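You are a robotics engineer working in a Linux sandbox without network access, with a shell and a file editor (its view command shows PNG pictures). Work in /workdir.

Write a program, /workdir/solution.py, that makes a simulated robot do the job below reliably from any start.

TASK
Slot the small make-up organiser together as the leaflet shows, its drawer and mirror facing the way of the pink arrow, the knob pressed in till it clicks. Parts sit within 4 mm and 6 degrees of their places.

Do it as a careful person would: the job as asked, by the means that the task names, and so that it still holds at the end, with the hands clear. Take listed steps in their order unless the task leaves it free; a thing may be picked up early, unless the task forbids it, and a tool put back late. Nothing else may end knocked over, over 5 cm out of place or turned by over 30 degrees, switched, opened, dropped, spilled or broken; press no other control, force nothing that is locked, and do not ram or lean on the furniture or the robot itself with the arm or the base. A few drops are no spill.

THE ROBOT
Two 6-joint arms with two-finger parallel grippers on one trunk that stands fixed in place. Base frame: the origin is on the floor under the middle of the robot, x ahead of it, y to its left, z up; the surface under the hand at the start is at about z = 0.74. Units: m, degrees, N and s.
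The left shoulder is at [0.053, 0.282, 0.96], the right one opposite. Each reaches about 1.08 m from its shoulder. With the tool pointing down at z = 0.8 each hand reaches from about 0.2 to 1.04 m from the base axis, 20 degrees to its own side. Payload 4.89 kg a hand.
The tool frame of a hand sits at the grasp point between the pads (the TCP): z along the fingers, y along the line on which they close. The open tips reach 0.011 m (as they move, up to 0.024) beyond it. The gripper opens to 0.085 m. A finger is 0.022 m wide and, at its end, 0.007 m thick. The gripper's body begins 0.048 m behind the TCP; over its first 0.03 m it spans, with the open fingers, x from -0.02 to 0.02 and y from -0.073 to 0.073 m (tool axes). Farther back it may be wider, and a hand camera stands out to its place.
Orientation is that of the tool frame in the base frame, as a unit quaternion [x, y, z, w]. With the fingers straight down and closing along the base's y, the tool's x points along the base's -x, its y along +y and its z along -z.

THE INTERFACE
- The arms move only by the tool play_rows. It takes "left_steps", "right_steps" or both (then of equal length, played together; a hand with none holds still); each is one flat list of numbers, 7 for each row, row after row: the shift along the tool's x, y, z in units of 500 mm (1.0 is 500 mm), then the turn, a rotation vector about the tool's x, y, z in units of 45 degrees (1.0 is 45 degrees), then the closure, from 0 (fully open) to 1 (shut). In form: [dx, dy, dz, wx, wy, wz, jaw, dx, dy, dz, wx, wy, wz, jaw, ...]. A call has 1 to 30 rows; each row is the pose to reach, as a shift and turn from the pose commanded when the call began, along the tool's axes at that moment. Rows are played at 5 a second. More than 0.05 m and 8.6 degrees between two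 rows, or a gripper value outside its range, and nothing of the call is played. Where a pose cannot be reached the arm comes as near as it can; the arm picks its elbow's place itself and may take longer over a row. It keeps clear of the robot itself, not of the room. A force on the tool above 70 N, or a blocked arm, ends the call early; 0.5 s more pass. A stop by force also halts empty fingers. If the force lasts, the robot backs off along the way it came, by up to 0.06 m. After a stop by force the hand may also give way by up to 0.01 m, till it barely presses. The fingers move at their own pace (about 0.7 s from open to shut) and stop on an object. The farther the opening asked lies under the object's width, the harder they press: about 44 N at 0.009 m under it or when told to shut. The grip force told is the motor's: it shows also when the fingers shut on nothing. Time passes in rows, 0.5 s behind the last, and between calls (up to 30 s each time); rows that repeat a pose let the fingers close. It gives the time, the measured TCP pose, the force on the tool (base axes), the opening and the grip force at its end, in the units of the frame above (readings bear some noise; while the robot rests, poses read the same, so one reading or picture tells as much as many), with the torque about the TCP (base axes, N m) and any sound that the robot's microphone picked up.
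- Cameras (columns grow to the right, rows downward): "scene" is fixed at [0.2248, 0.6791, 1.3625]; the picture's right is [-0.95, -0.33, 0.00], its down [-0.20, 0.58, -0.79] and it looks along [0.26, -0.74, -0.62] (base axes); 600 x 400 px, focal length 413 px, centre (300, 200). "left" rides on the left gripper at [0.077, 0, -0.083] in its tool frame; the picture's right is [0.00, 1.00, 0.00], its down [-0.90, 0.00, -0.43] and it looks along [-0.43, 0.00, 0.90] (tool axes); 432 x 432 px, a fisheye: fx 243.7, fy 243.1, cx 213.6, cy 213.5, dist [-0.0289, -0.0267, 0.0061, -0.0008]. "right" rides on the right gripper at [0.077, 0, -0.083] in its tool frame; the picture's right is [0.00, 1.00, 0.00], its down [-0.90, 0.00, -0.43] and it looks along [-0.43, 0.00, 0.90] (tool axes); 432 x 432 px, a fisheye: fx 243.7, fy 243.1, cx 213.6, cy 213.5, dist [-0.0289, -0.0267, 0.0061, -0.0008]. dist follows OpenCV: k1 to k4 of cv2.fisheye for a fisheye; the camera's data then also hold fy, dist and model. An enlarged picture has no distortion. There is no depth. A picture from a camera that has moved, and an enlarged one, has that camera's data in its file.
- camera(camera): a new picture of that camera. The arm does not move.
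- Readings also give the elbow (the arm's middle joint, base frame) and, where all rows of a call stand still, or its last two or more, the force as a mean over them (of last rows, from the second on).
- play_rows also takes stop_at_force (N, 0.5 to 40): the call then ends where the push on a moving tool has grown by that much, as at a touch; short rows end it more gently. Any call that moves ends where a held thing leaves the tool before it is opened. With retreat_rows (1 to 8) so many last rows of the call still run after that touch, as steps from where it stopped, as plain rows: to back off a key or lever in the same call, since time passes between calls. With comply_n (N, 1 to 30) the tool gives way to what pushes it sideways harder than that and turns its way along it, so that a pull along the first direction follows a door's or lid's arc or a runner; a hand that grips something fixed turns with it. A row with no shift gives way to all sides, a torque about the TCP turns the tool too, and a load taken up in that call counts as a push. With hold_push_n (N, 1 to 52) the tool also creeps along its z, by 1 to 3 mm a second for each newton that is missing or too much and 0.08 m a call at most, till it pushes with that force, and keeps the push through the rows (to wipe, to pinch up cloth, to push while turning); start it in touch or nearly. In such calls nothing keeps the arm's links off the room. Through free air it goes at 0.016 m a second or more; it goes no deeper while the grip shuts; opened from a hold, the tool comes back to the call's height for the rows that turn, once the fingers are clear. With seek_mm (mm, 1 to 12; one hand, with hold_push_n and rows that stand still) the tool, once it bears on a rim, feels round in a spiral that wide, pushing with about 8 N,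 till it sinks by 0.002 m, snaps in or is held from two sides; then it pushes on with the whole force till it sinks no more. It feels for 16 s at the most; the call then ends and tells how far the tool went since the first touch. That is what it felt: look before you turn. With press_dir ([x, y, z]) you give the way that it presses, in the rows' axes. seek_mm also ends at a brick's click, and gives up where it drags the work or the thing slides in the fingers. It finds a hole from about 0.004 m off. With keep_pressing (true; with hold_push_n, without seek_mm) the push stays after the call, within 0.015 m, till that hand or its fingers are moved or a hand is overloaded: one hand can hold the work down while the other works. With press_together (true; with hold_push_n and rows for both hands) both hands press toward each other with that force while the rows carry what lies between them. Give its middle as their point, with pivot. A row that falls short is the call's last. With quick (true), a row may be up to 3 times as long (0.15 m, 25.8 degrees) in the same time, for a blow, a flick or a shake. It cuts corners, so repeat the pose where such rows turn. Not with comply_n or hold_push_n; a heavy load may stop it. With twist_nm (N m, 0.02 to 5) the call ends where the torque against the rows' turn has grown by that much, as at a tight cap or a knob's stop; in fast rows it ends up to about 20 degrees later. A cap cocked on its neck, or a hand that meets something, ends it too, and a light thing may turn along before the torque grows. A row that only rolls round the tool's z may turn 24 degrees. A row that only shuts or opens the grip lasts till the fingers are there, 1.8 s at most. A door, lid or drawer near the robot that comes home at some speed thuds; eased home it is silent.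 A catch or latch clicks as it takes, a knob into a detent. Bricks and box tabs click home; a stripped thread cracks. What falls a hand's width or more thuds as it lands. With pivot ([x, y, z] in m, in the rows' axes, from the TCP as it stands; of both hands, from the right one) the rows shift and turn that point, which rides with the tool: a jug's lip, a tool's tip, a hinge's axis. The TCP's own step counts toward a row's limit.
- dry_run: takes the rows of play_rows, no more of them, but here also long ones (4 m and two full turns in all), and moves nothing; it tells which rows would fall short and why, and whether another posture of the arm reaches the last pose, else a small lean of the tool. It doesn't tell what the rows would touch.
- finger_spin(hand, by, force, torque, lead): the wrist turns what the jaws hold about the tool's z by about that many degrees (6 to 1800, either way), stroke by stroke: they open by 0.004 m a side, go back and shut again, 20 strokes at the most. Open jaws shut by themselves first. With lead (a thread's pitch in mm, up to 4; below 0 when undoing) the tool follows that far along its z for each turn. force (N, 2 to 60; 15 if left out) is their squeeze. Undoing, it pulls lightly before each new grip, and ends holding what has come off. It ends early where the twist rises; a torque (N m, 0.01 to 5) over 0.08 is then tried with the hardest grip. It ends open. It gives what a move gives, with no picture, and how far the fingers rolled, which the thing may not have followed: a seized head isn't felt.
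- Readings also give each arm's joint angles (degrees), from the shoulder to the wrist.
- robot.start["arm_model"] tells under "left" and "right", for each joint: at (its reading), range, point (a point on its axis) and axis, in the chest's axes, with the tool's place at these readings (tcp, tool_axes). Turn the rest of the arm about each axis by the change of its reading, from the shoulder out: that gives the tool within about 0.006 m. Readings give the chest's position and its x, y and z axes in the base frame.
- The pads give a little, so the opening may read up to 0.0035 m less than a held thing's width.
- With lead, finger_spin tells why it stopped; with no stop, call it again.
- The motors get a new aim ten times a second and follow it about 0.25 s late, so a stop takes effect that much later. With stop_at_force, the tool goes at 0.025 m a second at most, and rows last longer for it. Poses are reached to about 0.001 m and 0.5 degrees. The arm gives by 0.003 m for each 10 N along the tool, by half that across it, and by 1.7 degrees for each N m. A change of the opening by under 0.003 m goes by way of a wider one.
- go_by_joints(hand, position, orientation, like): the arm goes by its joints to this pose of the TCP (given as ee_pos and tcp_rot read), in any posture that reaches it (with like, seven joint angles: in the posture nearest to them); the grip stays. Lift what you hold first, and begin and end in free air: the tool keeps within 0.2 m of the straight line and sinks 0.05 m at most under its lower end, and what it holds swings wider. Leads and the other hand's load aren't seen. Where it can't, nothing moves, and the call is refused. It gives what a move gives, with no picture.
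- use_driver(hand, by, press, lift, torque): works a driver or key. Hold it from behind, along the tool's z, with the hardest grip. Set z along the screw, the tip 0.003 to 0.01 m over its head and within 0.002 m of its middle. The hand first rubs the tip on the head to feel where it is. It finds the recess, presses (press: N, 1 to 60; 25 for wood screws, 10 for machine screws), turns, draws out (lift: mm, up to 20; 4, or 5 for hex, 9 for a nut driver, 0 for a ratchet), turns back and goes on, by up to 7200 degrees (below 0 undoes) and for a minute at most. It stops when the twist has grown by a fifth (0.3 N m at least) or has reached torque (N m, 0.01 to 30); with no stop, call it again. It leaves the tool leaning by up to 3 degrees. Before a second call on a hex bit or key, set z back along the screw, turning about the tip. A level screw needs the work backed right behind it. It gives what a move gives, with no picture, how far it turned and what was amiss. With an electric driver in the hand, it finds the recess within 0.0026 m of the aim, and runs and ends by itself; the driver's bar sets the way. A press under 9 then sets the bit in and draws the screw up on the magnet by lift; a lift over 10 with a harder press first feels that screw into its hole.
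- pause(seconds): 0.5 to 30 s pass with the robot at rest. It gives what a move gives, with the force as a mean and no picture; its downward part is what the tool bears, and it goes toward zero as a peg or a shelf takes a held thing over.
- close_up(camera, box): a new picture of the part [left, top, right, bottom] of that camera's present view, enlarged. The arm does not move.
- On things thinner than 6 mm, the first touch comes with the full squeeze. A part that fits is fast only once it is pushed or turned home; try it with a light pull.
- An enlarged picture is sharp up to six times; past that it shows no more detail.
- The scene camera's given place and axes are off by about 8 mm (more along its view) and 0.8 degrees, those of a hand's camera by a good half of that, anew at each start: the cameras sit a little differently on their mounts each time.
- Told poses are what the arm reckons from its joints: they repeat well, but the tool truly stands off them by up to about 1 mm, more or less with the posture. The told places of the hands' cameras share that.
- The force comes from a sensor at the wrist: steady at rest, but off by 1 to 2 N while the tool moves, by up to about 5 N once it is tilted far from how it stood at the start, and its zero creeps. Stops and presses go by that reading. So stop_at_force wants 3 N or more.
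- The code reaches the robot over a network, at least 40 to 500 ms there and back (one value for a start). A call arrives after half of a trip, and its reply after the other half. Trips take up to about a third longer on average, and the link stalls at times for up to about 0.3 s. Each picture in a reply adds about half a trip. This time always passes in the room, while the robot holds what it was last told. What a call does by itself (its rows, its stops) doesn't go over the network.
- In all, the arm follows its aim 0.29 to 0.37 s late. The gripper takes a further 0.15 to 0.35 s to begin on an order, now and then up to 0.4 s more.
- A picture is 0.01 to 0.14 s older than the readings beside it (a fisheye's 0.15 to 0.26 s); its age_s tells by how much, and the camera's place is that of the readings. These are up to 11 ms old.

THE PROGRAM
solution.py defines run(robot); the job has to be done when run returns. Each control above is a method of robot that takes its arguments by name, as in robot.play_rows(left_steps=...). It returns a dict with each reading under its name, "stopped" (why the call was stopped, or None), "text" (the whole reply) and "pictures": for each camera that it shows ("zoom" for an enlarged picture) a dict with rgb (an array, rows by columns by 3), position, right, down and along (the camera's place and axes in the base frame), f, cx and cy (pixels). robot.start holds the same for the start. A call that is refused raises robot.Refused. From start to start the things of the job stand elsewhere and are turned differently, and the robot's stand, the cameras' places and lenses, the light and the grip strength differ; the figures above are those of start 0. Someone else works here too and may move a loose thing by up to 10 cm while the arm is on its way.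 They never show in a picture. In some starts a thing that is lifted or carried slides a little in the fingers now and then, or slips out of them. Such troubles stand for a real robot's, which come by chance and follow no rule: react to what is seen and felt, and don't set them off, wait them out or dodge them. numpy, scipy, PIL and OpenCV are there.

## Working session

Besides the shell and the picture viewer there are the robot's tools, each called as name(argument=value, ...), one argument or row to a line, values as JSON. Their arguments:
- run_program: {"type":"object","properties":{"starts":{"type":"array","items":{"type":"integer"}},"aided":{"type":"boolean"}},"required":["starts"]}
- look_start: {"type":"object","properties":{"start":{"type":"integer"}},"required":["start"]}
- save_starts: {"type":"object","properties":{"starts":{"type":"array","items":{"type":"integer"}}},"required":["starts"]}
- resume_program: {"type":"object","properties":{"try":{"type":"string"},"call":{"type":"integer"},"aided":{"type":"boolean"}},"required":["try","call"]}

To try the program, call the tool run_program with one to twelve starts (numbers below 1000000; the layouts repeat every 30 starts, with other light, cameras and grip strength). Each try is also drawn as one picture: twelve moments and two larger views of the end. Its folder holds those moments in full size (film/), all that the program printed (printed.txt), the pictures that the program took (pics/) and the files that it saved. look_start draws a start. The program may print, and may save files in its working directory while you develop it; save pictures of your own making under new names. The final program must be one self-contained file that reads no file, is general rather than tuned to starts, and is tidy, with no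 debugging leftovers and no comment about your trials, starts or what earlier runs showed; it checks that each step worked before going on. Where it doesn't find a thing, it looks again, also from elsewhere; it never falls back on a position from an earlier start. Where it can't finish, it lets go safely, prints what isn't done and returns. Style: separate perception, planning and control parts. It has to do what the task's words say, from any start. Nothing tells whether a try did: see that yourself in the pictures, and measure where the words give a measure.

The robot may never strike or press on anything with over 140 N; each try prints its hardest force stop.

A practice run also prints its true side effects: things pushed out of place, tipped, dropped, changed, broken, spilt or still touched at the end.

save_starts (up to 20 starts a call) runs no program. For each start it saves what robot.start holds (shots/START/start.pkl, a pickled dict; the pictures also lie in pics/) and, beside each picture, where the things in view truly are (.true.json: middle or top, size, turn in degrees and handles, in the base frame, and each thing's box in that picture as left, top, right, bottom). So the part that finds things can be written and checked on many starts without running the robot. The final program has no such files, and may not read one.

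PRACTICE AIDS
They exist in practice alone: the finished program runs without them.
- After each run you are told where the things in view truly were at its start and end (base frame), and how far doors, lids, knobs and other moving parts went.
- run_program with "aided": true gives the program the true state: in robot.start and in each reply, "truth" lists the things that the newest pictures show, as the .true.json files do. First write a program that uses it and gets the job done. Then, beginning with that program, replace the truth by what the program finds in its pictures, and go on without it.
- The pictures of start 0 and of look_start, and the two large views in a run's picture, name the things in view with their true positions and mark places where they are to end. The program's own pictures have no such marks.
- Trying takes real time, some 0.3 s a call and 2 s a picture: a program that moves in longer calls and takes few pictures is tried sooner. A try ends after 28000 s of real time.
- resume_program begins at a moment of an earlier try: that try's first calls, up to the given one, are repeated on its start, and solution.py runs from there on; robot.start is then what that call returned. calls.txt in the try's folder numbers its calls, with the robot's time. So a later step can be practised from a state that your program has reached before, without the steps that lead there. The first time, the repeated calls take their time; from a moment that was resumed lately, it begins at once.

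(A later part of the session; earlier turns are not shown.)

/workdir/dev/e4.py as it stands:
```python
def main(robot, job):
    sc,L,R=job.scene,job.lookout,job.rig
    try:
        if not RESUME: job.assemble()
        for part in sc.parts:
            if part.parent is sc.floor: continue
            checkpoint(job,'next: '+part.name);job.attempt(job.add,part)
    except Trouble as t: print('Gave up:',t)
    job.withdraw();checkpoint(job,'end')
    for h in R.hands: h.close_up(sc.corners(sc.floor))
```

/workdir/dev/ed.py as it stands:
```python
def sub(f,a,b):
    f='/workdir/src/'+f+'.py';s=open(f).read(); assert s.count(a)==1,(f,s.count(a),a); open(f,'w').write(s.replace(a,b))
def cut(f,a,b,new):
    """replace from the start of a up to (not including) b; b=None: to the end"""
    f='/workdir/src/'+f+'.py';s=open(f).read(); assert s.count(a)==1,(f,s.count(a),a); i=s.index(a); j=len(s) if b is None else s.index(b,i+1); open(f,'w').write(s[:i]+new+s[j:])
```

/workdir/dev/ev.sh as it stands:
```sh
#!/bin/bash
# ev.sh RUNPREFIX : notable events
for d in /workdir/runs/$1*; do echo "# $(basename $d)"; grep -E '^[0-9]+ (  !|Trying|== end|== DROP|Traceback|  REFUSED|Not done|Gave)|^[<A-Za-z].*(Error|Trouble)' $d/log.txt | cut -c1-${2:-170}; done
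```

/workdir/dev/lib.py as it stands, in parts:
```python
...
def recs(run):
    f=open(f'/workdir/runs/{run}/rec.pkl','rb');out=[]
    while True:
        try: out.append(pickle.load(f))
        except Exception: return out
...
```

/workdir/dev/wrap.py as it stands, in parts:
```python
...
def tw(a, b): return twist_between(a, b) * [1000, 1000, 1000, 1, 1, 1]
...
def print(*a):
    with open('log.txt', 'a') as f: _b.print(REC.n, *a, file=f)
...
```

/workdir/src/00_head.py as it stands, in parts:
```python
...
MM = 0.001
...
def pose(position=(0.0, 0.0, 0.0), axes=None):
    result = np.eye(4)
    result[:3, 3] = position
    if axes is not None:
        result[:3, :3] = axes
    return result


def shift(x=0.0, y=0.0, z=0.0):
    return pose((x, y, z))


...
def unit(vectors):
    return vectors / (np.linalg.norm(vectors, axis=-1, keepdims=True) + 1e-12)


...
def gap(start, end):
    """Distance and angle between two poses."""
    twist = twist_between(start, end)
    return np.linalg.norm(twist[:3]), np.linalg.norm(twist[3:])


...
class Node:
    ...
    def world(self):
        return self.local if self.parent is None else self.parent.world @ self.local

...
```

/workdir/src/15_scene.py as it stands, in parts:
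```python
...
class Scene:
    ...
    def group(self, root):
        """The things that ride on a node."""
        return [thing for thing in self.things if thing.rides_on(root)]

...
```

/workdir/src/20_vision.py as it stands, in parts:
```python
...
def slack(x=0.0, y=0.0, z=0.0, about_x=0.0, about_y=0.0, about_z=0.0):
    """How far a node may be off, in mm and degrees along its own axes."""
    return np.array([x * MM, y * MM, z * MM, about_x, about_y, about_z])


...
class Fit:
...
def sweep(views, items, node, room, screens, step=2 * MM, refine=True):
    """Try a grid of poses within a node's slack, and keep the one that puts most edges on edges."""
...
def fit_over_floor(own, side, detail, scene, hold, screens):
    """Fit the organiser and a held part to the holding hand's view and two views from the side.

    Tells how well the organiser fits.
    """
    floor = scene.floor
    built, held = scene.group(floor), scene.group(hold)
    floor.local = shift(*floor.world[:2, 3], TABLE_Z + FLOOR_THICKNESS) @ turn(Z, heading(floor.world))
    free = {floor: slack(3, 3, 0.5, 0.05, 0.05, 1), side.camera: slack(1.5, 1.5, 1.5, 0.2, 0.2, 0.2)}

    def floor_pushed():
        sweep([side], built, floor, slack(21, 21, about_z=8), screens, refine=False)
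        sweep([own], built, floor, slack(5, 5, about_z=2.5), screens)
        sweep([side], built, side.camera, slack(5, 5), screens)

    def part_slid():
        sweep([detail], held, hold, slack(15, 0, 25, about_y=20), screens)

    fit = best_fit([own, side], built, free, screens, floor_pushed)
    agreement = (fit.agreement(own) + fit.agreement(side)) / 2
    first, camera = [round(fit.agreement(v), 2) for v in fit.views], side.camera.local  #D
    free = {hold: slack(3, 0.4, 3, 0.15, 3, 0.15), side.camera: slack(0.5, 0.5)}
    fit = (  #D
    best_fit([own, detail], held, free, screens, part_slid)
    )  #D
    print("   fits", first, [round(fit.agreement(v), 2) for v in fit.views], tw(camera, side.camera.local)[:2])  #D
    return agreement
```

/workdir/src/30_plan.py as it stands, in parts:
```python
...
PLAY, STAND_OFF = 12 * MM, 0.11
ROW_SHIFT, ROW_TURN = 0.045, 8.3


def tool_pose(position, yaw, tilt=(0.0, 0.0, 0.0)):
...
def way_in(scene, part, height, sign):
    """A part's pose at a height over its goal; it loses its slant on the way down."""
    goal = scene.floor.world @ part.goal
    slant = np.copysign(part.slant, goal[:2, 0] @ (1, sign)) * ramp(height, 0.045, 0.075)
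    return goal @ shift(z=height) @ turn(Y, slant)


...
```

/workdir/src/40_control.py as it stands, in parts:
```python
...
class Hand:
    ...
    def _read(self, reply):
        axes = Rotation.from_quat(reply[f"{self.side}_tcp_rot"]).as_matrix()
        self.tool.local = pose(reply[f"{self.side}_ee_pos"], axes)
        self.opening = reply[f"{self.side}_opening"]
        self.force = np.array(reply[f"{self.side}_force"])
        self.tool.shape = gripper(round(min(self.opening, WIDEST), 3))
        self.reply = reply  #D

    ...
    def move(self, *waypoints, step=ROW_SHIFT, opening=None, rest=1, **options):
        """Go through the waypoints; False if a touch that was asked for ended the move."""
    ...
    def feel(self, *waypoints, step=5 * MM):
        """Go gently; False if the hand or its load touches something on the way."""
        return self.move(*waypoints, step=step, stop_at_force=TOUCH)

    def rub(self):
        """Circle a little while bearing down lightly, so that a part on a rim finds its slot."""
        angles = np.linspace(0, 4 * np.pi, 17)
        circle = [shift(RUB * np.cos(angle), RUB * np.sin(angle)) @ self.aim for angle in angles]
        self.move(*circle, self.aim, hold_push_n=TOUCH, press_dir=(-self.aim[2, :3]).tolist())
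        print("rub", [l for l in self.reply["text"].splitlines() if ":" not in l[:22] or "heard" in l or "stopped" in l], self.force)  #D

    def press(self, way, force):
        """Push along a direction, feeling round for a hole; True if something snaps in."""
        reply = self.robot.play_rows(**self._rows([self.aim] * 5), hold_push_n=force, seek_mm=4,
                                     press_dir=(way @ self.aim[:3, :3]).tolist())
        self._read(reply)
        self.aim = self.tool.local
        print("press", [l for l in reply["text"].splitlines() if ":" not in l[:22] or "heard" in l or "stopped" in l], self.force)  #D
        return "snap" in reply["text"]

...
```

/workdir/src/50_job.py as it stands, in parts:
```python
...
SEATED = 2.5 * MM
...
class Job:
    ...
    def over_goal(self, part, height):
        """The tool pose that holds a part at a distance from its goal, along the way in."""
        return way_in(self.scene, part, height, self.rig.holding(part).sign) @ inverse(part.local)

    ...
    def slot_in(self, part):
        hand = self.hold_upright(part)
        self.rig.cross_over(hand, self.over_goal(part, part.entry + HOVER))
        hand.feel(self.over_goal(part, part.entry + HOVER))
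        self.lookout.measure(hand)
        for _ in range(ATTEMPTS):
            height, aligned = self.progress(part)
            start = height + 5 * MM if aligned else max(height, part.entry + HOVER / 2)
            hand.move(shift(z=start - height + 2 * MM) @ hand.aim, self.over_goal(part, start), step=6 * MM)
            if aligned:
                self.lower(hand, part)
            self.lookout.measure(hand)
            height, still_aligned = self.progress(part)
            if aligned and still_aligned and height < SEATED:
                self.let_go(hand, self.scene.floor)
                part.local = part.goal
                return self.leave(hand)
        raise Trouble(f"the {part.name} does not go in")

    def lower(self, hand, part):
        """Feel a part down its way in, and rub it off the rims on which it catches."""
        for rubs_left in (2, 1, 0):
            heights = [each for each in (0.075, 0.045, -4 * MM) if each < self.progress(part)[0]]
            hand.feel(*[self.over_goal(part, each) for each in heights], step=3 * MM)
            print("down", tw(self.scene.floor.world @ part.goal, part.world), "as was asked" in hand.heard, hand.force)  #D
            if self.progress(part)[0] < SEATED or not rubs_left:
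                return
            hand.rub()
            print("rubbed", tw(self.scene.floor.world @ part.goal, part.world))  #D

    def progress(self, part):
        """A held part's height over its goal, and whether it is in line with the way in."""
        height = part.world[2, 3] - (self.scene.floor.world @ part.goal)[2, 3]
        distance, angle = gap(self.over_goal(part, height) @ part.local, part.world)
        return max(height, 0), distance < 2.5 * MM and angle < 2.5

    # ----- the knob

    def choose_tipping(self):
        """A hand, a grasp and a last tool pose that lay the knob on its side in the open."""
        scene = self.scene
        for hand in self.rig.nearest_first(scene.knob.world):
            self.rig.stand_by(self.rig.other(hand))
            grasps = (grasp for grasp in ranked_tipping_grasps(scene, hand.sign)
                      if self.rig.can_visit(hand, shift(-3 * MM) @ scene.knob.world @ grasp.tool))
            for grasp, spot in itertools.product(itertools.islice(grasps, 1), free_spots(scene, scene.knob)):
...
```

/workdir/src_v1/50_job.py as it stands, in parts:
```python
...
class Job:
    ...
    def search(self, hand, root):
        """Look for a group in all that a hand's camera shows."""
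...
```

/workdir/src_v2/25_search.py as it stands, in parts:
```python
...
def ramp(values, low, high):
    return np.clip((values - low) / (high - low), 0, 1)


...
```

```bash
cd /workdir && cat > dev/downs.py <<'EOF'
import sys,glob,re,collections
D=collections.defaultdict(list)
for pre in sys.argv[1:]:
  for f in sorted(glob.glob(f'/workdir/runs/{pre}*/log.txt')):
    part=None
    for l in open(f):
        m=re.search('next: (.*)',l)
        if m: part=m.group(1).replace('first ','').replace('second ','');cur=[];D[part].append((f.split('/')[-2],cur))
        m=re.match(r'\d+ down \[(.*?)\]',l)
        if m and part: cur.append(round(float(m.group(1).split()[2])))
for p,v in D.items():
    v=[x for x in v if x[1]]
    print(p,len(v),[(r[1:].replace('_start',':'),c[:12]) for r,c in v if len(c)>1])
EOF
python3 dev/downs.py 011 013 014 015 016 017 018; python3 - <<'EOF'
exec(open('/workdir/dev/lib.py').read())
R=recs('018_start12')
for n in (328,329,331,333,341,342,344,346,354,355,357,359,375,376,377):
    r=R[n][2]; print(n,R[n][0],r.get('right_force'),r.get('right_moment'),r.get('right_ee_pos'),(r.get('stopped') or '')[:100])
print(R[329][2]['text'])
EOF
```

```text
tall wall 39 [('16:12', [9, 1]), ('17:3', [8, 0]), ('18:1', [8, 0]), ('18:20', [9, 1]), ('18:20', [9, 1])]
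low side 27 [('17:5', [8, 0])]
divider 21 [('16:11', [7, 0]), ('16:12', [111, 1]), ('18:9', [0, 1, 0])]
pocket front 18 [('15:2', [7, 6, 0]), ('16:12', [6, 8, 7, 1]), ('18:27', [7, 0])]
back 8 []
drawer 8 [('15:4', [138, 0]), ('18:12', [138, 136, 74, 76, 75, 73, 138, 136, 134, -1]), ('18:27', [55, -1]), ('18:9', [138, 137, 137, 1, 75, 0])]
knob 0 []
cover 7 [('15:2', [104, 0]), ('15:4', [6, 104, 91, 1]), ('16:12', [5, 117, 5, 118, 31, 0]), ('18:20', [6, 5, 0]), ('18:9', [45, 31, 31, 74, 48, 44, 75, 46, 44, 75, 47, 45])]
mirror 5 []
'+part.name);job.attempt(job.add,part) 0 []
328 play_rows [0.2, 0.0, 0.4] [0.01, 0.04, 0.04] [0.4007, 0.0447, 0.9607] 
329 play_rows [0.1, 0.0, 1.9] [-0.06, -0.08, 0.04] [0.4008, 0.0445, 0.9281] stopped in row 13 (right hand): the force on the tool changed by as much as was asked; the commanded
331 play_rows [0.3, -0.1, 1.5] [-0.04, -0.06, 0.05] [0.4007, 0.0453, 0.9255] stopped in row 4 (right hand): the force on the tool changed by as much as was asked; the commanded 
333 play_rows [0.1, 0.8, 1.0] [-0.05, -0.03, 0.05] [0.4002, 0.0451, 0.8638] stopped in row 20 (right hand): the force on the tool changed by as much as was asked; the commanded
341 play_rows [0.5, -0.1, 0.2] [0.01, 0.05, 0.05] [0.4008, 0.0428, 0.9493] 
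342 play_rows [0.4, 0.2, 1.5] [-0.05, -0.03, 0.05] [0.4006, 0.0434, 0.8671] stopped in row 30 (right hand): the force on the tool changed by as much as was asked; the commanded
344 play_rows [-0.3, 0.4, 2.1] [-0.11, -0.15, 0.05] [0.4008, 0.0433, 0.8657] stopped in row 4 (right hand): the force on the tool changed by as much as was asked; the commanded 
346 play_rows [0.2, 0.0, 0.1] [0.0, 0.02, 0.04] [0.4007, 0.0439, 0.8641] stopped in row 3 (right hand): the force on the tool changed by as much as was asked; the commanded 
354 play_rows [0.4, 0.0, 0.3] [-0.01, 0.04, 0.02] [0.4004, 0.0412, 0.9473] 
355 play_rows [0.2, -0.3, 0.3] [0.01, 0.01, 0.04] [0.4005, 0.0411, 0.9285] stopped in row 9 (right hand): the force on the tool changed by as much as was asked; the commanded 
357 play_rows [0.2, -0.1, 0.6] [-0.01, -0.04, 0.04] [0.4006, 0.0413, 0.9267] stopped in row 3 (right hand): the force on the tool changed by as much as was asked; the commanded 
359 play_rows [0.5, -0.4, 0.9] [0.02, -0.02, 0.06] [0.401, 0.0414, 0.9245] stopped in row 3 (right hand): the force on the tool changed by as much as was asked; the commanded 
375 play_rows [0.3, -0.4, 0.0] [0.05, 0.05, 0.03] [0.4013, 0.0411, 0.9599] 
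376 play_rows [0.2, -0.2, 0.7] [-0.04, 0.01, 0.02] [0.4007, 0.0401, 0.8704] 
377 play_rows [0.1, 0.0, 1.5] [0.05, 0.01, 0.05] [0.4006, 0.0403, 0.7888] stopped in row 30 (right hand): the force on the tool changed by as much as was asked; the commanded
t: 608.1
left_ee_pos: [0.6407, 0.3005, 1.0568]
left_tcp_rot: [0.863, 0.448, -0.206, 0.109]
left_force: [-0.1, -0.5, -0.1]
left_moment: [0.02, -0.02, -0.01]
left_opening: 0.0852
left_grasp_force: 0.1
left_joint angles: [-9.4, 20.2, 0.0, 77.6, 78.3, 71.0, -137.8]
left_elbow: [0.2059, 0.4369, 1.3591]
right_ee_pos: [0.4008, 0.0445, 0.9281]
right_tcp_rot: [-0.705, 0.709, -0.004, 0.001]
right_force: [0.1, 0.0, 1.9]
right_moment: [-0.06, -0.08, 0.04]
right_opening: 0.0048
right_grasp_force: 32.8
right_joint angles: [40.5, 16.6, 0.0, 103.7, 120.5, 90.4, -49.3]
right_elbow: [0.1481, -0.3361, 1.3669]
right joints allow a turn about the tool's z of: [220.0, -120.0]
chest position: [-0.0, 0.0001, 0.9602]
chest axes: [[1.0, 0.0, 0.0], [0.0, 1.0, 0.0], [0.0, 0.0, 1.0]]
stopped in row 13 (right hand): the force on the tool changed by as much as was asked; the commanded pose now lies on the row's line, as far along as the tool got
```

```bash
cd /workdir && cat dev/ed.py && python3 - <<'EOF'
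exec(open('dev/ed.py').read())
sub('40_control','''        self.force = np.array(reply[f"{self.side}_force"])
''','''        self.force = np.array(reply[f"{self.side}_force"])  #D
        self.moment = np.array(reply[f"{self.side}_moment"])
''')
sub('40_control','''    def press(self, way, force):''','''    def lift_off(self):
        """Lift the load off a rim; gives the level direction in which the rim lies from the fingers."""
        bearing = self.moment
        self.move(shift(z=5 * MM) @ self.aim, rest=2)
        print("lift off", bearing - self.moment)  #D
        return unit(np.cross(Z, bearing - self.moment))

    def press(self, way, force):''')
cut('50_job','    def lower(self, hand, part):','    # ----- the knob','''    def lower(self, hand, part):
        """Feel a part down its way in. A panel is rubbed off the rims that catch it; a wide part steps aside."""
        axes, aside = self.scene.floor.world[:3, :3], np.zeros(3)
        for tries_left in (3, 2, 1, 0):
            height = self.height(part)
            heights = [height, *[each for each in (*SLANT_HEIGHTS[::-1], -4 * MM) if each < height]]
            hand.feel(*[pose(aside) @ self.over_goal(part, each) for each in heights], step=3 * MM)
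            print("down", tw(self.scene.floor.world @ part.goal, part.world), "as was asked" in hand.heard, hand.force)  #D
            if self.height(part) < SEATED or not tries_left:
                return
            if part in (self.scene.drawer, self.scene.cover):
                aside -= axes @ np.clip(2 * hand.lift_off() @ axes, -1, 1) * MM
            else:
                hand.rub()
                print("rubbed", tw(self.scene.floor.world @ part.goal, part.world))  #D

    def height(self, part):
        """How high a held part is over its goal."""
        return max(0.0, part.world[2, 3] - (self.scene.floor.world @ part.goal)[2, 3])

    def in_line(self, part, tolerance):
        """Whether a held part is on its way in, within so many millimetres and degrees."""
        distance, angle = gap(self.over_goal(part, self.height(part)) @ part.local, part.world)
        return max(distance / MM, angle) < tolerance

''')
sub('50_job','''            height, aligned = self.progress(part)
''','''            height, aligned = self.height(part), self.in_line(part, 2.5)
''')
sub('50_job','''            height, still_aligned = self.progress(part)
            if aligned and still_aligned and height < SEATED:
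''','''            if aligned and self.in_line(part, 4.5) and self.height(part) < SEATED:
''')
sub('30_plan','ramp(height, 0.045, 0.075)','ramp(height, *SLANT_HEIGHTS)')
sub('30_plan','ROW_SHIFT, ROW_TURN = 0.045, 8.3\n','ROW_SHIFT, ROW_TURN = 0.045, 8.3\nSLANT_HEIGHTS = 0.045, 0.075\n')
sub('20_vision','''    def part_slid():
        sweep([detail], held, hold, slack(15, 0, 25, about_y=20), screens)
''','''    def part_slid():
        if by_round_handle:
            sweep([own, detail], held, hold, slack(6, 0, 6, 0, 15, 25), screens)
        else:
            sweep([detail], held, hold, slack(15, 0, 25, about_y=20), screens)
''')
sub('20_vision','''    built, held = scene.group(floor), scene.group(hold)
''','''    built, held = scene.group(floor), scene.group(hold)
    by_round_handle = scene.cover in held
''')
sub('20_vision','slack(3, 0.4, 3, 0.15, 3, 0.15), side','slack(3, 0.4, 3, 0.15, 3, 3 if by_round_handle else 0.15), side')
EOF
grep -n "progress" src/*.py; sed -n '/def lower/,/the knob/p' src/50_job.py; cat src/27_fallen.py; python3 build.py dev dev/e4.py
```

```text
def sub(f,a,b):
    f='/workdir/src/'+f+'.py';s=open(f).read(); assert s.count(a)==1,(f,s.count(a),a); open(f,'w').write(s.replace(a,b))
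def cut(f,a,b,new):
    """replace from the start of a up to (not including) b; b=None: to the end"""
    f='/workdir/src/'+f+'.py';s=open(f).read(); assert s.count(a)==1,(f,s.count(a),a); i=s.index(a); j=len(s) if b is None else s.index(b,i+1); open(f,'w').write(s[:i]+new+s[j:])
    def lower(self, hand, part):
        """Feel a part down its way in. A panel is rubbed off the rims that catch it; a wide part steps aside."""
        axes, aside = self.scene.floor.world[:3, :3], np.zeros(3)
        for tries_left in (3, 2, 1, 0):
            height = self.height(part)
            heights = [height, *[each for each in (*SLANT_HEIGHTS[::-1], -4 * MM) if each < height]]
            hand.feel(*[pose(aside) @ self.over_goal(part, each) for each in heights], step=3 * MM)
            print("down", tw(self.scene.floor.world @ part.goal, part.world), "as was asked" in hand.heard, hand.force)  #D
            if self.height(part) < SEATED or not tries_left:
                return
            if part in (self.scene.drawer, self.scene.cover):
                aside -= axes @ np.clip(2 * hand.lift_off() @ axes, -1, 1) * MM
            else:
                hand.rub()
                print("rubbed", tw(self.scene.floor.world @ part.goal, part.world))  #D

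    def height(self, part):
        """How high a held part is over its goal."""
        return max(0.0, part.world[2, 3] - (self.scene.floor.world @ part.goal)[2, 3])

    def in_line(self, part, tolerance):
        """Whether a held part is on its way in, within so many millimetres and degrees."""
        distance, angle = gap(self.over_goal(part, self.height(part)) @ part.local, part.world)
        return max(distance / MM, angle) < tolerance

    # ----- the knob


# =============================================================================
# Perception: finding a part that has fallen, however it lies
# =============================================================================

def all_attitudes(count):
    """Rotation matrices spread evenly over all that there are."""
    steps = np.arange(count) + 0.5
    first = np.sqrt(steps / count) * np.exp(2j * np.pi * steps / np.sqrt(2))
    second = np.sqrt(1 - steps / count) * np.exp(2j * np.pi * steps / 1.533751168755204)
    return Rotation.from_quat(np.c_[first.real, first.imag, second.real, second.imag]).as_matrix()


def all_directions(count):
    """Directions spread evenly over the upper half of a sphere."""
    heights, angles = (np.arange(count) + 0.5) / count, np.arange(count) * np.pi * (3 - np.sqrt(5))
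    return np.c_[np.sqrt(1 - heights ** 2)[:, None] * np.c_[np.cos(angles), np.sin(angles)], heights]


def edge_volume(views, known, grid, size, ways):
    """For each direction, how clearly (0 to 3) the views show an unknown edge along it at each point."""
    volume, sightings = np.zeros((len(ways), len(grid)), np.float32), 0
    for view in views:
        pixels, inside = view.pixels(grid), view.unhidden(grid, known)
        sightings += inside
        columns, rows = pixels[inside].round().astype(int).T
        layers = view.edge_layers(0.6 * size * view.scale(grid.mean(0)), known)
        layers -= 0.5 * cv2.blur(np.median(layers, axis=0), (25, 25))
        slopes = np.dstack([view.pixels(grid[inside] + axis * MM) - pixels[inside] for axis in (X, Y, Z)])
        for layer, way in zip(volume, ways):
            layer[inside] += layers[sectors((slopes @ way)[:, ::-1] * (1, -1)), rows, columns]
    return np.digitize(volume / (0.7 * np.maximum(sightings, 2) + 0.3 * len(views)), (0.25, 0.42, 0.58)).astype(np.uint8)


def likely_poses(views, part, items, known, spot):
    """Poses about a spot, in any attitude, that put many of a part's edges on unknown edges; best first."""
    edges = np.vstack([item.shape.edges[:, :2] + [(inverse(part.world) @ item.world)[:3, 3], (0, 0, 0)]
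                       for item in items])
    points, directions = edges[np.linspace(0, len(edges) - 1, 84).astype(int)].transpose(1, 0, 2)
    size, ways = 3 * MM + np.ptp(points, axis=0).max() / 50, all_directions(48)
    counts = (np.array([0.18, 0.42, 0.42]) / size).astype(int)
    grid = np.indices(counts).reshape(3, -1).T[:, ::-1] * size + (spot[0] - 0.21, spot[1] - 0.21, TABLE_Z)
    volume, finds = edge_volume(views, known, grid, size, ways), []
    for axes in all_attitudes(16000):
        cells = np.round(points @ axes.T / size).astype(int)
        offsets = (cells - cells.min(0)) @ (1, counts[2], counts[1] * counts[2])
        votes = np.zeros(max(0, len(grid) - offsets.max()), np.uint8)
        for way, offset in zip(np.abs(directions @ axes.T @ ways.T).argmax(1), offsets):
            votes += volume[way, offset:offset + len(votes)]
        if len(votes):
            finds.append((int(votes.max()), pose(grid[votes.argmax()] - cells.min(0) * size, axes)))
    return distinct(finds, 30)


def colour_match(views, maps, items, known):
    """The least share of any item's visible surface that shows its colour."""
    shares = []
    for item in items:
        points = item.points(8 * MM)[::3]
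        values = np.concatenate([sample(layers[item.colour], view.pixels(points)[None])[0]
                                 [view.unhidden(points, [*items, *known])] for view, layers in zip(views, maps)])
        shares.append((values.sum() + 5) / (len(values) + 10))
    return min(shares)


def fit_fallen(views, grey, scene, part, spot):
    """Put a part where some views of a spot show it; False if they do not."""
    items, known = scene.group(part), [*scene.others(part), scene.leaflet()]
    maps = [colour_maps(view.image, grey) for view in views]
    middle = pose((part.shape.low + part.shape.high) / 2)
    flips = [middle @ turn(axis, 180) @ inverse(middle) for axis in (0 * X, X, Y, Z)]

    def settle(start, thorough=True):
        part.local, reaches = start, (7, 4, 2.5)
        if thorough:
            sweep(views, items, part, slack(6, 6, 6), known)
            reaches = (4, 2.5, 1.5, 1.5)
        fit = Fit(views, items, {part: slack(5, 5, 5, 6, 6, 6)}, known, reaches)
        colour = colour_match(views, maps, items, known)
        return fit.evidence(0.35 - 0.2 * colour), part.local, fit.agreement() > 0.5 and colour > 0.2

    def best(trials):
        return max(trials, key=lambda trial: trial[0])

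    obvious = [part.fallen, scene.floor.world @ part.goal]
    starts = likely_poses(views, part, [item for item in items if item.shape is not KNOB], known, spot)
    rough = distinct([settle(start, False)[:2] for start in obvious + [start for _, start in starts]], 3)
    found = best([settle(start @ flip) for _, start in rough for flip in flips] + [settle(start) for start in obvious])
    history = [round(found[0])]  #D
    for jolt in np.random.default_rng(0).normal(size=(20, 6)) * slack(3, 3, 3, 4, 4, 4):
        found = best([found, settle(found[1] @ middle @ motion(jolt) @ inverse(middle))])
        history += [round(found[0])] * (round(found[0]) > history[-1] + 10)  #D
    evidence, part.local, plausible = found
    print("fallen", history, plausible, round(Fit(views, items, {part: slack()}, known, (1.5,)).agreement(), 2), round(colour_match(views, maps, items, known), 2), fmt(part.world))  #D
    return plausible and evidence > 25 * len(views)
2232 lines
```

run_program(
  starts=[1,8,10,13],
)

```text
start 1: the program ran to its end; ended at 999 s after 466 calls; force stops 0; side effects: none; picture: runs/019_start1/film.png
truly, at the start (base frame, m): white organiser floor middle [0.424, -0.021, 0.745], turned -94.0 degrees; low white side middle [0.441, 0.237, 0.789], turned -105.0 degrees; low white side middle [0.48, 0.227, 0.789], turned -105.0 degrees; tall white wall middle [0.518, 0.216, 0.82], turned -105.0 degrees; tall white wall middle [0.557, 0.206, 0.82], turned -105.0 degrees; pink pocket front middle [0.468, -0.232, 0.778], turned -94.0 degrees; lilac divider middle [0.544, -0.237, 0.789], turned -94.0 degrees; pink pocket front middle [0.506, -0.235, 0.778], turned -94.0 degrees; lilac divider middle [0.582, -0.24, 0.789],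 turned -94.0 degrees; long pink back middle [0.561, -0.003, 0.794], turned -95.0 degrees; small organiser drawer middle [0.312, -0.204, 0.762], turned -86.0 degrees; lilac drawer cover middle [0.271, 0.076, 0.752], turned 175.0 degrees; cat-ear mirror middle [0.431, -0.229, 0.779], turned -94.0 degrees; gold drawer knob middle [0.288, 0.207, 0.751], turned -26.0 degrees; pink eyeshadow pan middle [0.594, -0.518, 0.747], turned -93.0 degrees; green eyeshadow pan middle [0.66, -0.518, 0.747], turned -84.0 degrees
truly, at the end (base frame, m): white organiser floor middle [0.429, -0.023, 0.745], turned -93.0 degrees; low white side middle [0.422, -0.13, 0.785], turned -3.0 degrees; low white side middle [0.435, 0.085, 0.785], turned -3.0 degrees; tall white wall middle [0.426, -0.065, 0.816], turned -3.0 degrees; tall white wall middle [0.431, 0.02, 0.816], turned -4.0 degrees; pink pocket front middle [0.37, -0.094, 0.774], turned -93.0 degrees; lilac divider middle [0.424, -0.098, 0.785], turned -93.0 degrees; pink pocket front middle [0.379, 0.056, 0.774], turned -94.0 degrees; lilac divider middle [0.433, 0.053, 0.785], turned -94.0 degrees; long pink back middle [0.486, -0.026, 0.798], turned 86.0 degrees; small organiser drawer middle [0.424, -0.022, 0.772], turned -94.0 degrees; lilac drawer cover middle [0.423, -0.023, 0.808], turned -93.0 degrees; cat-ear mirror middle [0.448, -0.024, 0.874], turned -93.0 degrees; gold drawer knob middle [0.358, -0.018, 0.772], turned 86.0 degrees; wide panel rack middle [0.499, 0.221, 0.754], turned -105.0 degrees; narrow panel rack middle [0.507, -0.235, 0.754], turned -94.0 degrees

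start 8: the program ran to its end; ended at 972 s after 457 calls; force stops 0; side effects: none; picture: runs/019_start8/film.png
truly, at the start (base frame, m): white organiser floor middle [0.456, 0.101, 0.745], turned -93.0 degrees; low white side middle [0.501, 0.343, 0.789], turned -92.0 degrees; low white side middle [0.541, 0.342, 0.789], turned -92.0 degrees; tall white wall middle [0.581, 0.341, 0.82], turned -92.0 degrees; tall white wall middle [0.621, 0.34, 0.82], turned -92.0 degrees; pink pocket front middle [0.538, -0.099, 0.778], turned -89.0 degrees; lilac divider middle [0.614, -0.098, 0.789], turned -89.0 degrees; pink pocket front middle [0.576, -0.098, 0.778], turned -89.0 degrees; lilac divider middle [0.652, -0.097, 0.789], turned -89.0 degrees; long pink back middle [0.621, 0.103, 0.794], turned -89.0 degrees; small organiser drawer middle [0.387, -0.104, 0.762], turned -105.0 degrees; lilac drawer cover middle [0.346, 0.325, 0.752], turned 144.0 degrees; cat-ear mirror middle [0.5, -0.1, 0.779], turned -89.0 degrees; gold drawer knob middle [0.498, -0.191, 0.751], turned 0.0 degrees; narrow panel rack middle [0.576, -0.098, 0.754], turned -89.0 degrees; wide panel rack middle [0.561, 0.341, 0.754], turned -92.0 degrees
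truly, at the end (base frame, m): white organiser floor middle [0.464, 0.1, 0.745], turned -94.0 degrees; low white side middle [0.456, -0.007, 0.785], turned -4.0 degrees; low white side middle [0.472, 0.207, 0.785], turned -4.0 degrees; tall white wall middle [0.461, 0.058, 0.816], turned -4.0 degrees; tall white wall middle [0.467, 0.143, 0.816], turned -4.0 degrees; pink pocket front middle [0.405, 0.029, 0.774], turned -94.0 degrees; lilac divider middle [0.459, 0.025, 0.785], turned -94.0 degrees; pink pocket front middle [0.415, 0.179, 0.774], turned -94.0 degrees; lilac divider middle [0.469, 0.175, 0.785], turned -94.0 degrees; long pink back middle [0.521, 0.096, 0.798], turned 86.0 degrees; small organiser drawer middle [0.459, 0.1, 0.772], turned -94.0 degrees; lilac drawer cover middle [0.458, 0.1, 0.808], turned -94.0 degrees; cat-ear mirror middle [0.483, 0.099, 0.874], turned -94.0 degrees; gold drawer knob middle [0.393, 0.105, 0.772], turned 86.0 degrees; wide panel rack middle [0.561, 0.341, 0.754], turned -92.0 degrees; narrow panel rack middle [0.577, -0.099, 0.754], turned -90.0 degrees

start 10: the program ran to its end; ended at 859 s after 449 calls; force stops 0; side effects: none; picture: runs/019_start10/film.png
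truly, at the start (base frame, m): white organiser floor middle [0.427, -0.015, 0.745], turned -95.0 degrees; low white side middle [0.422, 0.213, 0.789], turned -81.0 degrees; low white side middle [0.461, 0.219, 0.789], turned -81.0 degrees; tall white wall middle [0.501, 0.226, 0.82], turned -81.0 degrees; tall white wall middle [0.54, 0.232, 0.82], turned -81.0 degrees; pink pocket front middle [0.461, -0.212, 0.778], turned -85.0 degrees; lilac divider middle [0.537, -0.205, 0.789], turned -85.0 degrees; pink pocket front middle [0.499, -0.209, 0.778], turned -85.0 degrees; lilac divider middle [0.575, -0.202, 0.789], turned -85.0 degrees; long pink back middle [0.574, -0.019, 0.794], turned -95.0 degrees; small organiser drawer middle [0.291, -0.209, 0.762], turned -89.0 degrees; lilac drawer cover middle [0.316, 0.245, 0.752], turned -177.0 degrees; cat-ear mirror middle [0.423, -0.215, 0.779], turned -85.0 degrees; gold drawer knob middle [0.284, -0.276, 0.751], turned 103.0 degrees; wide panel rack middle [0.481, 0.222, 0.754], turned -81.0 degrees; narrow panel rack middle [0.499, -0.209, 0.754], turned -85.0 degrees
truly, at the end (base frame, m): white organiser floor middle [0.436, -0.015, 0.745], turned -95.0 degrees; low white side middle [0.427, -0.122, 0.785], turned -5.0 degrees; low white side middle [0.446, 0.092, 0.785], turned -5.0 degrees; tall white wall middle [0.433, -0.057, 0.816], turned -5.0 degrees; tall white wall middle [0.44, 0.028, 0.816], turned -5.0 degrees; pink pocket front middle [0.376, -0.085, 0.774], turned -95.0 degrees; lilac divider middle [0.43, -0.09, 0.785], turned -95.0 degrees; pink pocket front middle [0.389, 0.065, 0.774], turned -95.0 degrees; lilac divider middle [0.443, 0.06, 0.785], turned -95.0 degrees; long pink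 back middle [0.493, -0.02, 0.798], turned -95.0 degrees; small organiser drawer middle [0.431, -0.014, 0.772], turned -95.0 degrees; lilac drawer cover middle [0.431, -0.014, 0.808], turned -95.0 degrees; cat-ear mirror middle [0.455, -0.017, 0.874], turned -95.0 degrees; gold drawer knob middle [0.365, -0.008, 0.772], turned 85.0 degrees; narrow panel rack middle [0.501, -0.209, 0.754], turned -85.0 degrees; wide panel rack middle [0.481, 0.222, 0.754], turned -81.0 degrees

start 13: the program ran to its end; ended at 859 s after 455 calls; force stops 0; side effects: none; picture: runs/019_start13/film.png
truly, at the start (base frame, m): white organiser floor middle [0.488, 0.034, 0.745], turned -90.0 degrees; low white side middle [0.507, 0.291, 0.789], turned -85.0 degrees; low white side middle [0.547, 0.294, 0.789], turned -85.0 degrees; tall white wall middle [0.587, 0.298, 0.82], turned -85.0 degrees; tall white wall middle [0.626, 0.301, 0.82], turned -85.0 degrees; pink pocket front middle [0.599, -0.165, 0.778], turned -96.0 degrees; lilac divider middle [0.675, -0.172, 0.789], turned -96.0 degrees; pink pocket front middle [0.637, -0.169, 0.778], turned -96.0 degrees; lilac divider middle [0.713, -0.176, 0.789], turned -96.0 degrees; long pink back middle [0.667, 0.075, 0.794], turned -71.0 degrees; small organiser drawer middle [0.425, -0.169, 0.762], turned -106.0 degrees; lilac drawer cover middle [0.397, 0.264, 0.752], turned -12.0 degrees; cat-ear mirror middle [0.561, -0.161, 0.779], turned -96.0 degrees; gold drawer knob middle [0.352, 0.1, 0.751], turned 144.0 degrees; narrow panel rack middle [0.637, -0.169, 0.754], turned -96.0 degrees; wide panel rack middle [0.567, 0.296, 0.754], turned -85.0 degrees
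truly, at the end (base frame, m): white organiser floor middle [0.495, 0.037, 0.745], turned -90.0 degrees; low white side middle [0.495, -0.071, 0.785], turned 0.0 degrees; low white side middle [0.494, 0.144, 0.785], turned 0.0 degrees; tall white wall middle [0.495, -0.006, 0.816], turned 0.0 degrees; tall white wall middle [0.494, 0.08, 0.816], turned 0.0 degrees; pink pocket front middle [0.441, -0.039, 0.774], turned -90.0 degrees; lilac divider middle [0.495, -0.039, 0.785], turned -90.0 degrees; pink pocket front middle [0.44, 0.112, 0.774], turned -90.0 degrees; lilac divider middle [0.494, 0.112, 0.785], turned -90.0 degrees; long pink back middle [0.552, 0.037, 0.798], turned -90.0 degrees; small organiser drawer middle [0.49, 0.037, 0.772], turned -90.0 degrees; lilac drawer cover middle [0.489, 0.037, 0.808], turned -90.0 degrees; cat-ear mirror middle [0.514, 0.037, 0.875], turned -90.0 degrees; gold drawer knob middle [0.424, 0.037, 0.772], turned -90.0 degrees; narrow panel rack middle [0.638, -0.169, 0.754], turned -96.0 degrees; wide panel rack middle [0.567, 0.296, 0.754], turned -85.0 degrees
```

```bash
cd /workdir; dev/ev.sh 019 150; python3 dev/downs.py 019
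```

```text
# 019_start1
364   ! t=780.0 heard: snap
364   ! t=780.0 stopped in row 5 (left hand): it sank and bears again, or is held from two sides; the commanded pose is now the measured one
379 Trying again: the cover is not where it was.
466 == end call 466 t=997.5 real 1064 cpu 110
# 019_start10
361   ! t=688.3 heard: snap
361   ! t=688.3 stopped in row 5 (left hand): it sank and bears again, or is held from two sides; the commanded pose is now the measured one
449 == end call 449 t=858.1 real 970 cpu 101
# 019_start13
388   ! t=739.9 heard: snap
388   ! t=739.9 stopped in row 5 (right hand): it sank and bears again, or is held from two sides; the commanded pose is now the measured one
455 == end call 455 t=859.0 real 948 cpu 97
# 019_start8
372   ! t=792.4 heard: snap
372   ! t=792.4 stopped in row 5 (left hand): it sank and bears again, or is held from two sides; the commanded pose is now the measured one
457 == end call 457 t=971.1 real 1064 cpu 101
tall wall 8 [('19:8', [16, 16, 16, 7])]
low side 8 []
divider 8 []
pocket front 8 [('19:13', [3, 3, 3, 3]), ('19:13', [4, 4, 4, 4])]
back 4 []
drawer 4 []
knob 0 []
cover 4 [('19:1', [24, 24, 23, 24, 31, 0]), ('19:10', [31, 30, 27, 27, 9, 9, 9, 0]), ('19:13', [26, 0]), ('19:8', [30, 32, 29, 32, 31, 0])]
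mirror 4 [('19:8', [8, 8, 8, 8])]
```

```bash
cd /workdir && for s in 1 8 10 13; do echo "# $s"; sed -n '/next: cover/,/next: mirror/p' runs/019_start$s/log.txt | grep -v " rub \[\|dry" | cut -c1-150 ; done; sed -n '/next: mirror/,$p' runs/019_start8/log.txt | grep -v " rub \[\|dry" | cut -c1-150;  sed -n '/next: first pocket/,/next: back/p' runs/019_start13/log.txt | grep -v " rub \[\|dry" | cut -c1-150
```

```text
# 1
370 == checkpoint call 370 t=792.0 next: cover
376 track cover 0.7 [-0.65 -0.63 -0.3 ]
379 between 0.26 0.11 -83
379 Trying again: the cover is not where it was.
384 search left cover 0.84 0.52 [292.9 160.8 740.0 yaw -173.8 tilt 0.0] [1.69, 1.27, 1.06, 1.07]
388 search right cover 0.77 0.75 [293.7 159.9 740.0 yaw -173.5 tilt 0.0] [1.55, 1.23, 1.03, 1.06]
394 track cover 0.71 [-0.75 -1.61 -0.25]
397 between 0.85 0.74 51
398 grip left 0.0 0.0148 [-0.7  0.5  0.3] [-0.   -0.42 -0.23 -0.01  0.23 -0.07]
405    fits [0.71, 0.77] [0.79, 0.45] [ 0.18 -0.14]
405 measure floor [ 0.35  3.31 -0.34  0.16] part [ 0.31 -0.21  0.2  -0.02  0.31 -0.14] miss [ -0.09  -3.4  130.95   0.21 -20.7   -0.21]
409    fits [0.75, 0.78] [0.86, 0.42] [ 0.35 -0.07]
409 measure floor [-0.21  0.13  0.15 -0.15] part [ 0.04 -0.05  0.03  0.03 -0.1   0.07] miss [  0.31  -0.04 131.16  -0.06 -21.15  -0.07]
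412 down [ 0.61  0.28 23.81 -0.13  0.13  0.05] True [-0.1  0.1  0.7]
413 lift off [0.02 0.04 0.01]
414 down [ 0.68  0.89 23.91 -0.13  0.13  0.05] True [-0.6  0.1  0.6]
415 lift off [ 0.   -0.03 -0.01]
416 down [ 0.91  0.1  23.41 -0.12 -0.03  0.05] True [-0.3  1.2 -0.1]
417 lift off [-0.03  0.    0.02]
418 down [ 0.4   0.23 24.08  0.37 -0.18  0.05] True [-0.3  0.4  0.3]
421    fits [0.67, 0.78] [0.72, 0.81] [-0.18  0.04]
421 measure floor [-0.55 -0.65  0.24  0.03] part [-2.94 -0.05  0.3  -0.09 11.96 -0.49] miss [-1.97  0.81 24.13  0.29 11.8  -0.42]
425    fits [0.78, 0.77] [0.75, 0.56] [0.52 0.17]
425 measure floor [-0.38  0.77 -0.17 -0.18] part [ 0.34  0.01 -0.02  0.08 -0.51 -0.35] miss [  0.59  -1.21 117.92   0.35 -21.54  -0.32]
428 down [-0.02 -0.05 31.43 -0.02 -0.03 -0.  ] True [-1.1  0.9  0.1]
429 lift off [ 0.04 -0.03  0.01]
430 down [ 0.96 -0.76  0.05  0.07 -0.11  0.  ] True [-0.6  1.3  1.3]
433    fits [0.74, 0.78] [0.79, 0.85] [-0.14  0.18]
433 measure floor [ 0.47 -0.7  -0.16  0.02] part [-0.56 -0.04 -0.19  0.    0.02  0.14] miss [-0.1  -0.12  0.01  0.08 -0.13  0.12]
436 == checkpoint call 436 t=938.4 next: mirror
# 8
378 == checkpoint call 378 t=804.1 next: cover
384 track cover 0.71 [-2.36  0.28 -0.09]
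387 between 0.93 0.79 60
388 grip left 0.0 0.0148 [0.3 0.6 1. ] [-0.14  0.76  0.37 -0.11  0.04 -0.04]
395    fits [0.73, 0.88] [0.83, 0.48] [0.49 0.3 ]
395 measure floor [-0.02  7.42 -0.09 -0.56] part [ 0.25  0.38  2.34 -0.22 -0.31  3.96] miss [ -0.46  -6.3  132.88  -0.65 -21.33   4.45]
399    fits [0.77, 0.87] [0.76, 0.75] [0.37 0.31]
399 measure floor [ 0.12  0.07  0.12 -0.03] part [-0.07  0.07  0.04 -0.08  0.01  0.02] miss [ -0.69   0.33 133.17   0.07 -20.97  -0.17]
402 down [-0.12  0.31 29.65  0.23  0.13  0.18] True [ 0.6  0.  -1.1]
403 lift off [0.03 0.02 0.  ]
404 down [ 1.12  0.94 31.5  -0.09 -0.03  0.1 ] True [ 0.5  0.4 -0.3]
405 lift off [-0.08  0.02  0.01]
406 down [-0.26  1.38 29.38  0.39  0.3   0.1 ] True [-0.4 -0.1  1. ]
407 lift off [ 0.09 -0.1  -0.01]
408 down [ 1.53  0.56 31.7  -0.09 -0.19  0.1 ] True [ 0.2  0.6 -0.8]
411    fits [0.66, 0.82] [0.83, 0.66] [-0.04  0.1 ]
411 measure floor [0.69 0.01 0.75 0.11] part [-0.15  0.38  0.19  0.19 -0.15  1.75] miss [ 0.58  0.78 31.14  0.19 -0.42  1.74]
413 down [-0.33  0.29 30.97 -0.21 -0.    0.04] True [ 0.6  0.3 -0.1]
414 lift off [-0.03  0.03  0.03]
415 down [-0.63  1.01 -0.33 -0.21  0.16  0.04] True [1.  0.4 0.4]
418    fits [0.78, 0.87] [0.78, 0.74] [0.07 0.27]
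418 measure floor [-0.81 -0.   -0.58  0.01] part [-0.34 -0.19 -0.14 -0.04 -0.14  0.12] miss [-0.13  0.86  0.11 -0.29  0.07  0.14]
421 == checkpoint call 421 t=893.4 next: mirror
# 10
367 == checkpoint call 367 t=699.4 next: cover
373 track cover 0.71 [-1.4  -0.82  0.09]
376 between 0.81 0.76 55
377 grip left 0.0 0.0149 [-0.1  0.   2.1] [-0.06 -0.14 -0.33  0.01 -0.23 -0.26]
384    fits [0.81, 0.82] [0.93, 0.72] [0.22 0.08]
384 measure floor [-0.06  4.36 -0.47  0.04] part [ 0.82  0.07  0.57 -0.03  0.01 -0.31] miss [  0.77  -4.18 130.76  -0.17 -20.98  -0.53]
388    fits [0.78, 0.82] [0.92, 0.65] [ 0.19 -0.17]
388 measure floor [-0.03  0.5  -0.18  0.08] part [-0.02  0.02 -0.04 -0.06  0.06 -0.  ] miss [ -0.17  -0.12 130.61  -0.09 -20.92   0.03]
391 down [ 0.22 -0.3  30.77  0.21 -0.1  -0.05] True [0.2 0.2 0.6]
392 lift off [-0.05  0.07  0.01]
393 down [-0.91  0.56 29.66  0.14 -0.18 -0.05] True [ 0.3 -0.7 -0.7]
394 lift off [ 0.04 -0.02  0.06]
395 down [-0.2   0.77 27.17 -0.37  0.28 -0.05] True [ 0.8 -0.8  0. ]
396 lift off [0.04 0.   0.02]
397 down [ 0.7   0.78 27.   -0.27 -0.28  0.04] True [ 1.1 -0.4  0.1]
400    fits [0.83, 0.8] [0.9, 0.89] [0.15 0.12]
400 measure floor [-0.17  0.1   0.63 -0.49] part [-2.02  0.2   1.19  0.01  6.61 -1.26] miss [-1.1   0.91 27.55 -0.3   6.33 -0.75]
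404    fits [0.81, 0.8] [0.89, 0.61] [0.26 0.25]
404 measure floor [-0.62  0.09 -0.36 -0.04] part [ 0.32 -0.1  -0.    0.17 -0.36 -0.26] miss [  0.62  -0.08 118.19   0.31 -21.49  -0.08]
407 down [ 0.41  0.22  9.06  0.05 -0.05 -0.08] True [ 0.2 -0.1  1.1]
408 lift off [0.   0.06 0.  ]
409 down [ 0.09  0.34  8.89 -0.44 -0.08 -0.11] True [ 0.2 -0.5  1.1]
410 lift off [0.01 0.1  0.  ]
411 down [ 0.14  1.53  8.62 -0.14  0.11  0.32] True [-0.2 -0.2  0.9]
412 lift off [0.03 0.02 0.01]
413 down [ 0.76  2.73  0.35 -0.05 -0.13  0.32] True [0.  0.  1.1]
416    fits [0.85, 0.83] [0.91, 0.69] [-0.16  0.34]
416 measure floor [0.59 1.55 0.24 0.29] part [ 0.01  0.19  0.55 -0.01 -0.03  0.03] miss [ 0.16  1.35  0.65 -0.03 -0.16  0.07]
419 == checkpoint call 419 t=803.9 next: mirror
# 13
394 == checkpoint call 394 t=750.1 next: cover
400 track cover 0.75 [ 1.85  0.35 -0.03]
403 between 0.33 0.51 2
404 grip left 0.0 0.0148 [ 0.2 -0.2 -0.1] [-0.49  0.41  0.27  0.11 -0.01 -0.07]
411    fits [0.76, 0.76] [0.75, 0.49] [-0.01 -0.18]
411 measure floor [-2.42  6.41 -0.04  1.68] part [-1.25 -0.14  0.65  0.11  0.05 -0.16] miss [  0.95  -7.19 130.42  -0.09 -20.88  -1.9 ]
415    fits [0.77, 0.76] [0.83, 0.42] [-0.31 -0.29]
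415 measure floor [ 0.27 -0.1   0.03 -0.04] part [ 0.02 -0.08  0.01  0.07  0.05  0.02] miss [ -0.33  -0.67 130.5    0.23 -20.88  -0.28]
418 down [-0.55  0.06 26.43  0.18  0.05  0.09] True [0.7 0.7 0.7]
419 lift off [-0.05 -0.01 -0.02]
420 down [-0.28 -0.06  0.27 -0.23 -0.03  0.09] True [ 0.4 -0.3  1.1]
423    fits [0.81, 0.75] [0.79, 0.87] [0.25 0.03]
423 measure floor [-0.2  -0.6   0.49  0.25] part [ 0.11  0.37  0.49  0.01  0.06 -0.08] miss [ 0.07  0.88  0.27 -0.18  0.11 -0.25]
426 == checkpoint call 426 t=813.6 next: mirror
421 == checkpoint call 421 t=893.4 next: mirror
428 track narrow rack 0.76 [ 0.66  0.84 -0.31]
428 in rack 0.65 0.69
431 between 0.77 0.77 118
432 grip right 0.0 0.0047 [ 0.  -0.2  0. ] [-0.33 -0.04 -0.2   0.34 -0.08  0.18]
439    fits [0.82, 0.89] [0.83, 0.83] [-0.16 -0.05]
439 measure floor [-0.65 -0.14  0.09 -0.2 ] part [ 0.55 -0.07  0.9  -0.02 -0.4  -0.22] miss [ 0.83 -0.06 75.27 -0.06 -0.09  0.11]
441 down [-0.49  0.84  7.87  0.26  0.09 -0.21] True [ 0.6 -0.3  1.1]
442 rubbed [-0.28  1.15  7.57  0.27 -0.23 -0.21]
443 down [-0.3   0.61  7.67  0.02 -0.   -0.05] True [ 0.3 -0.3  1.4]
444 rubbed [ 0.03 -0.08  7.67  0.03 -0.16  0.11]
445 down [-0.13  0.    7.77  0.1   0.08  0.04] True [ 1.  -0.3  1.6]
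446 rubbed [-0.09 -0.37  7.77  0.01  0.16  0.11]
447 down [ 0.16 -0.35  7.57 -0.06 -0.09  0.04] True [ 0.7 -0.5  0.6]
450    fits [0.79, 0.85] [0.42, 0.85] [-0.34 -0.06]
450 measure floor [ 0.15  0.07  0.08 -0.04] part [ 0.11 -0.08 -7.22 -0.07  0.3  -0.15] miss [ 0.14 -0.46  0.26 -0.15  0.23 -0.07]
455 == checkpoint call 455 t=971.1 end
457 == end call 457 t=971.1 real 1064 cpu 101
218 == checkpoint call 218 t=396.0 next: first pocket front
222 track narrow rack 0.79 [0.39 0.45 0.12]
222 in rack 0.81 0.84
225 between 0.9 0.8 155
226 grip right 0.0 0.0049 [-0.3  0.1 -0.2] [-0.12 -0.66  0.41  0.12 -0.41 -0.05]
233    fits [0.87, 0.84] [0.83, 0.82] [-0.4  -0.25]
233 measure floor [ 0.46 -0.01  0.45  0.3 ] part [ 0.58  0.26  1.37 -0.07 -0.66 -0.11] miss [-0.62  1.45 89.04  0.2  -0.9  -0.62]
236 down [ 0.08  0.52  3.23 -0.13 -0.09  0.03] True [-0.1  0.3  0.4]
237 rubbed [ 0.05  0.55  3.03 -0.21 -0.17  0.03]
238 down [ 0.08  0.44  3.13  0.36 -0.09 -0.05] True [0.1 0.3 0.8]
239 rubbed [-0.15  0.37  3.03  0.28 -0.17  0.03]
240 down [-0.16  0.3   3.23  0.19  0.07 -0.05] True [0.  0.9 0.8]
241 rubbed [-0.34  0.26  3.23  0.03  0.4   0.03]
242 down [-0.55  0.02  3.13  0.12 -0.17  0.03] True [0.1 0.3 0.6]
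245    fits [0.86, 0.82] [1.0, 0.96] [-0.03  0.02]
245 measure floor [-0.77  0.19 -0.1   0.1 ] part [ 0.25  0.11 -2.63  0.   -0.09 -0.05] miss [ 0.39  0.07  0.59  0.12 -0.26 -0.12]
248 == checkpoint call 248 t=457.5 next: second pocket front
252 track narrow rack 0.85 [ 0.37  0.58 -0.34]
252 in rack 1.0 0.85
255 between 0.86 0.8 142
256 grip right 0.0 0.0049 [-0.4  0.3  0.1] [ 0.02  0.17 -0.49 -0.16  0.09 -0.06]
263    fits [0.85, 0.84] [0.69, 0.87] [-0.23 -0.24]
263 measure floor [ 0.13  0.16  0.24 -0.  ] part [ 0.08  0.24  0.3  -0.1  -0.33 -0.18] miss [ 0.42 -0.42 89.41 -0.01 -0.4   0.02]
266 down [-0.34 -0.32  3.71 -0.02  0.09  0.02] True [-0.5  0.9  0. ]
267 rubbed [ 0.2  -0.26  3.51 -0.18 -0.07 -0.14]
268 down [ 0.08 -0.19  3.61 -0.1   0.17  0.03] True [-0.4  0.1  0.7]
269 rubbed [ 0.29  0.69  3.61 -0.02 -0.07  0.02]
270 down [-0.15  0.53  3.71  0.15  0.09  0.02] True [-0.1  0.   1.1]
271 rubbed [-0.1  -0.22  3.91 -0.02 -0.07  0.02]
272 down [-0.   -0.22  4.01 -0.02 -0.07  0.02] True [0.1 0.3 0.4]
275    fits [0.78, 0.83] [1.0, 0.5] [-0.05  0.01]
275 measure floor [-0.21 -0.36 -0.15  0.07] part [-0.04  0.14 -3.69  0.02 -0.08 -0.04] miss [ 0.12  0.2   0.46  0.02 -0.15 -0.08]
278 == checkpoint call 278 t=518.2 next: back
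```

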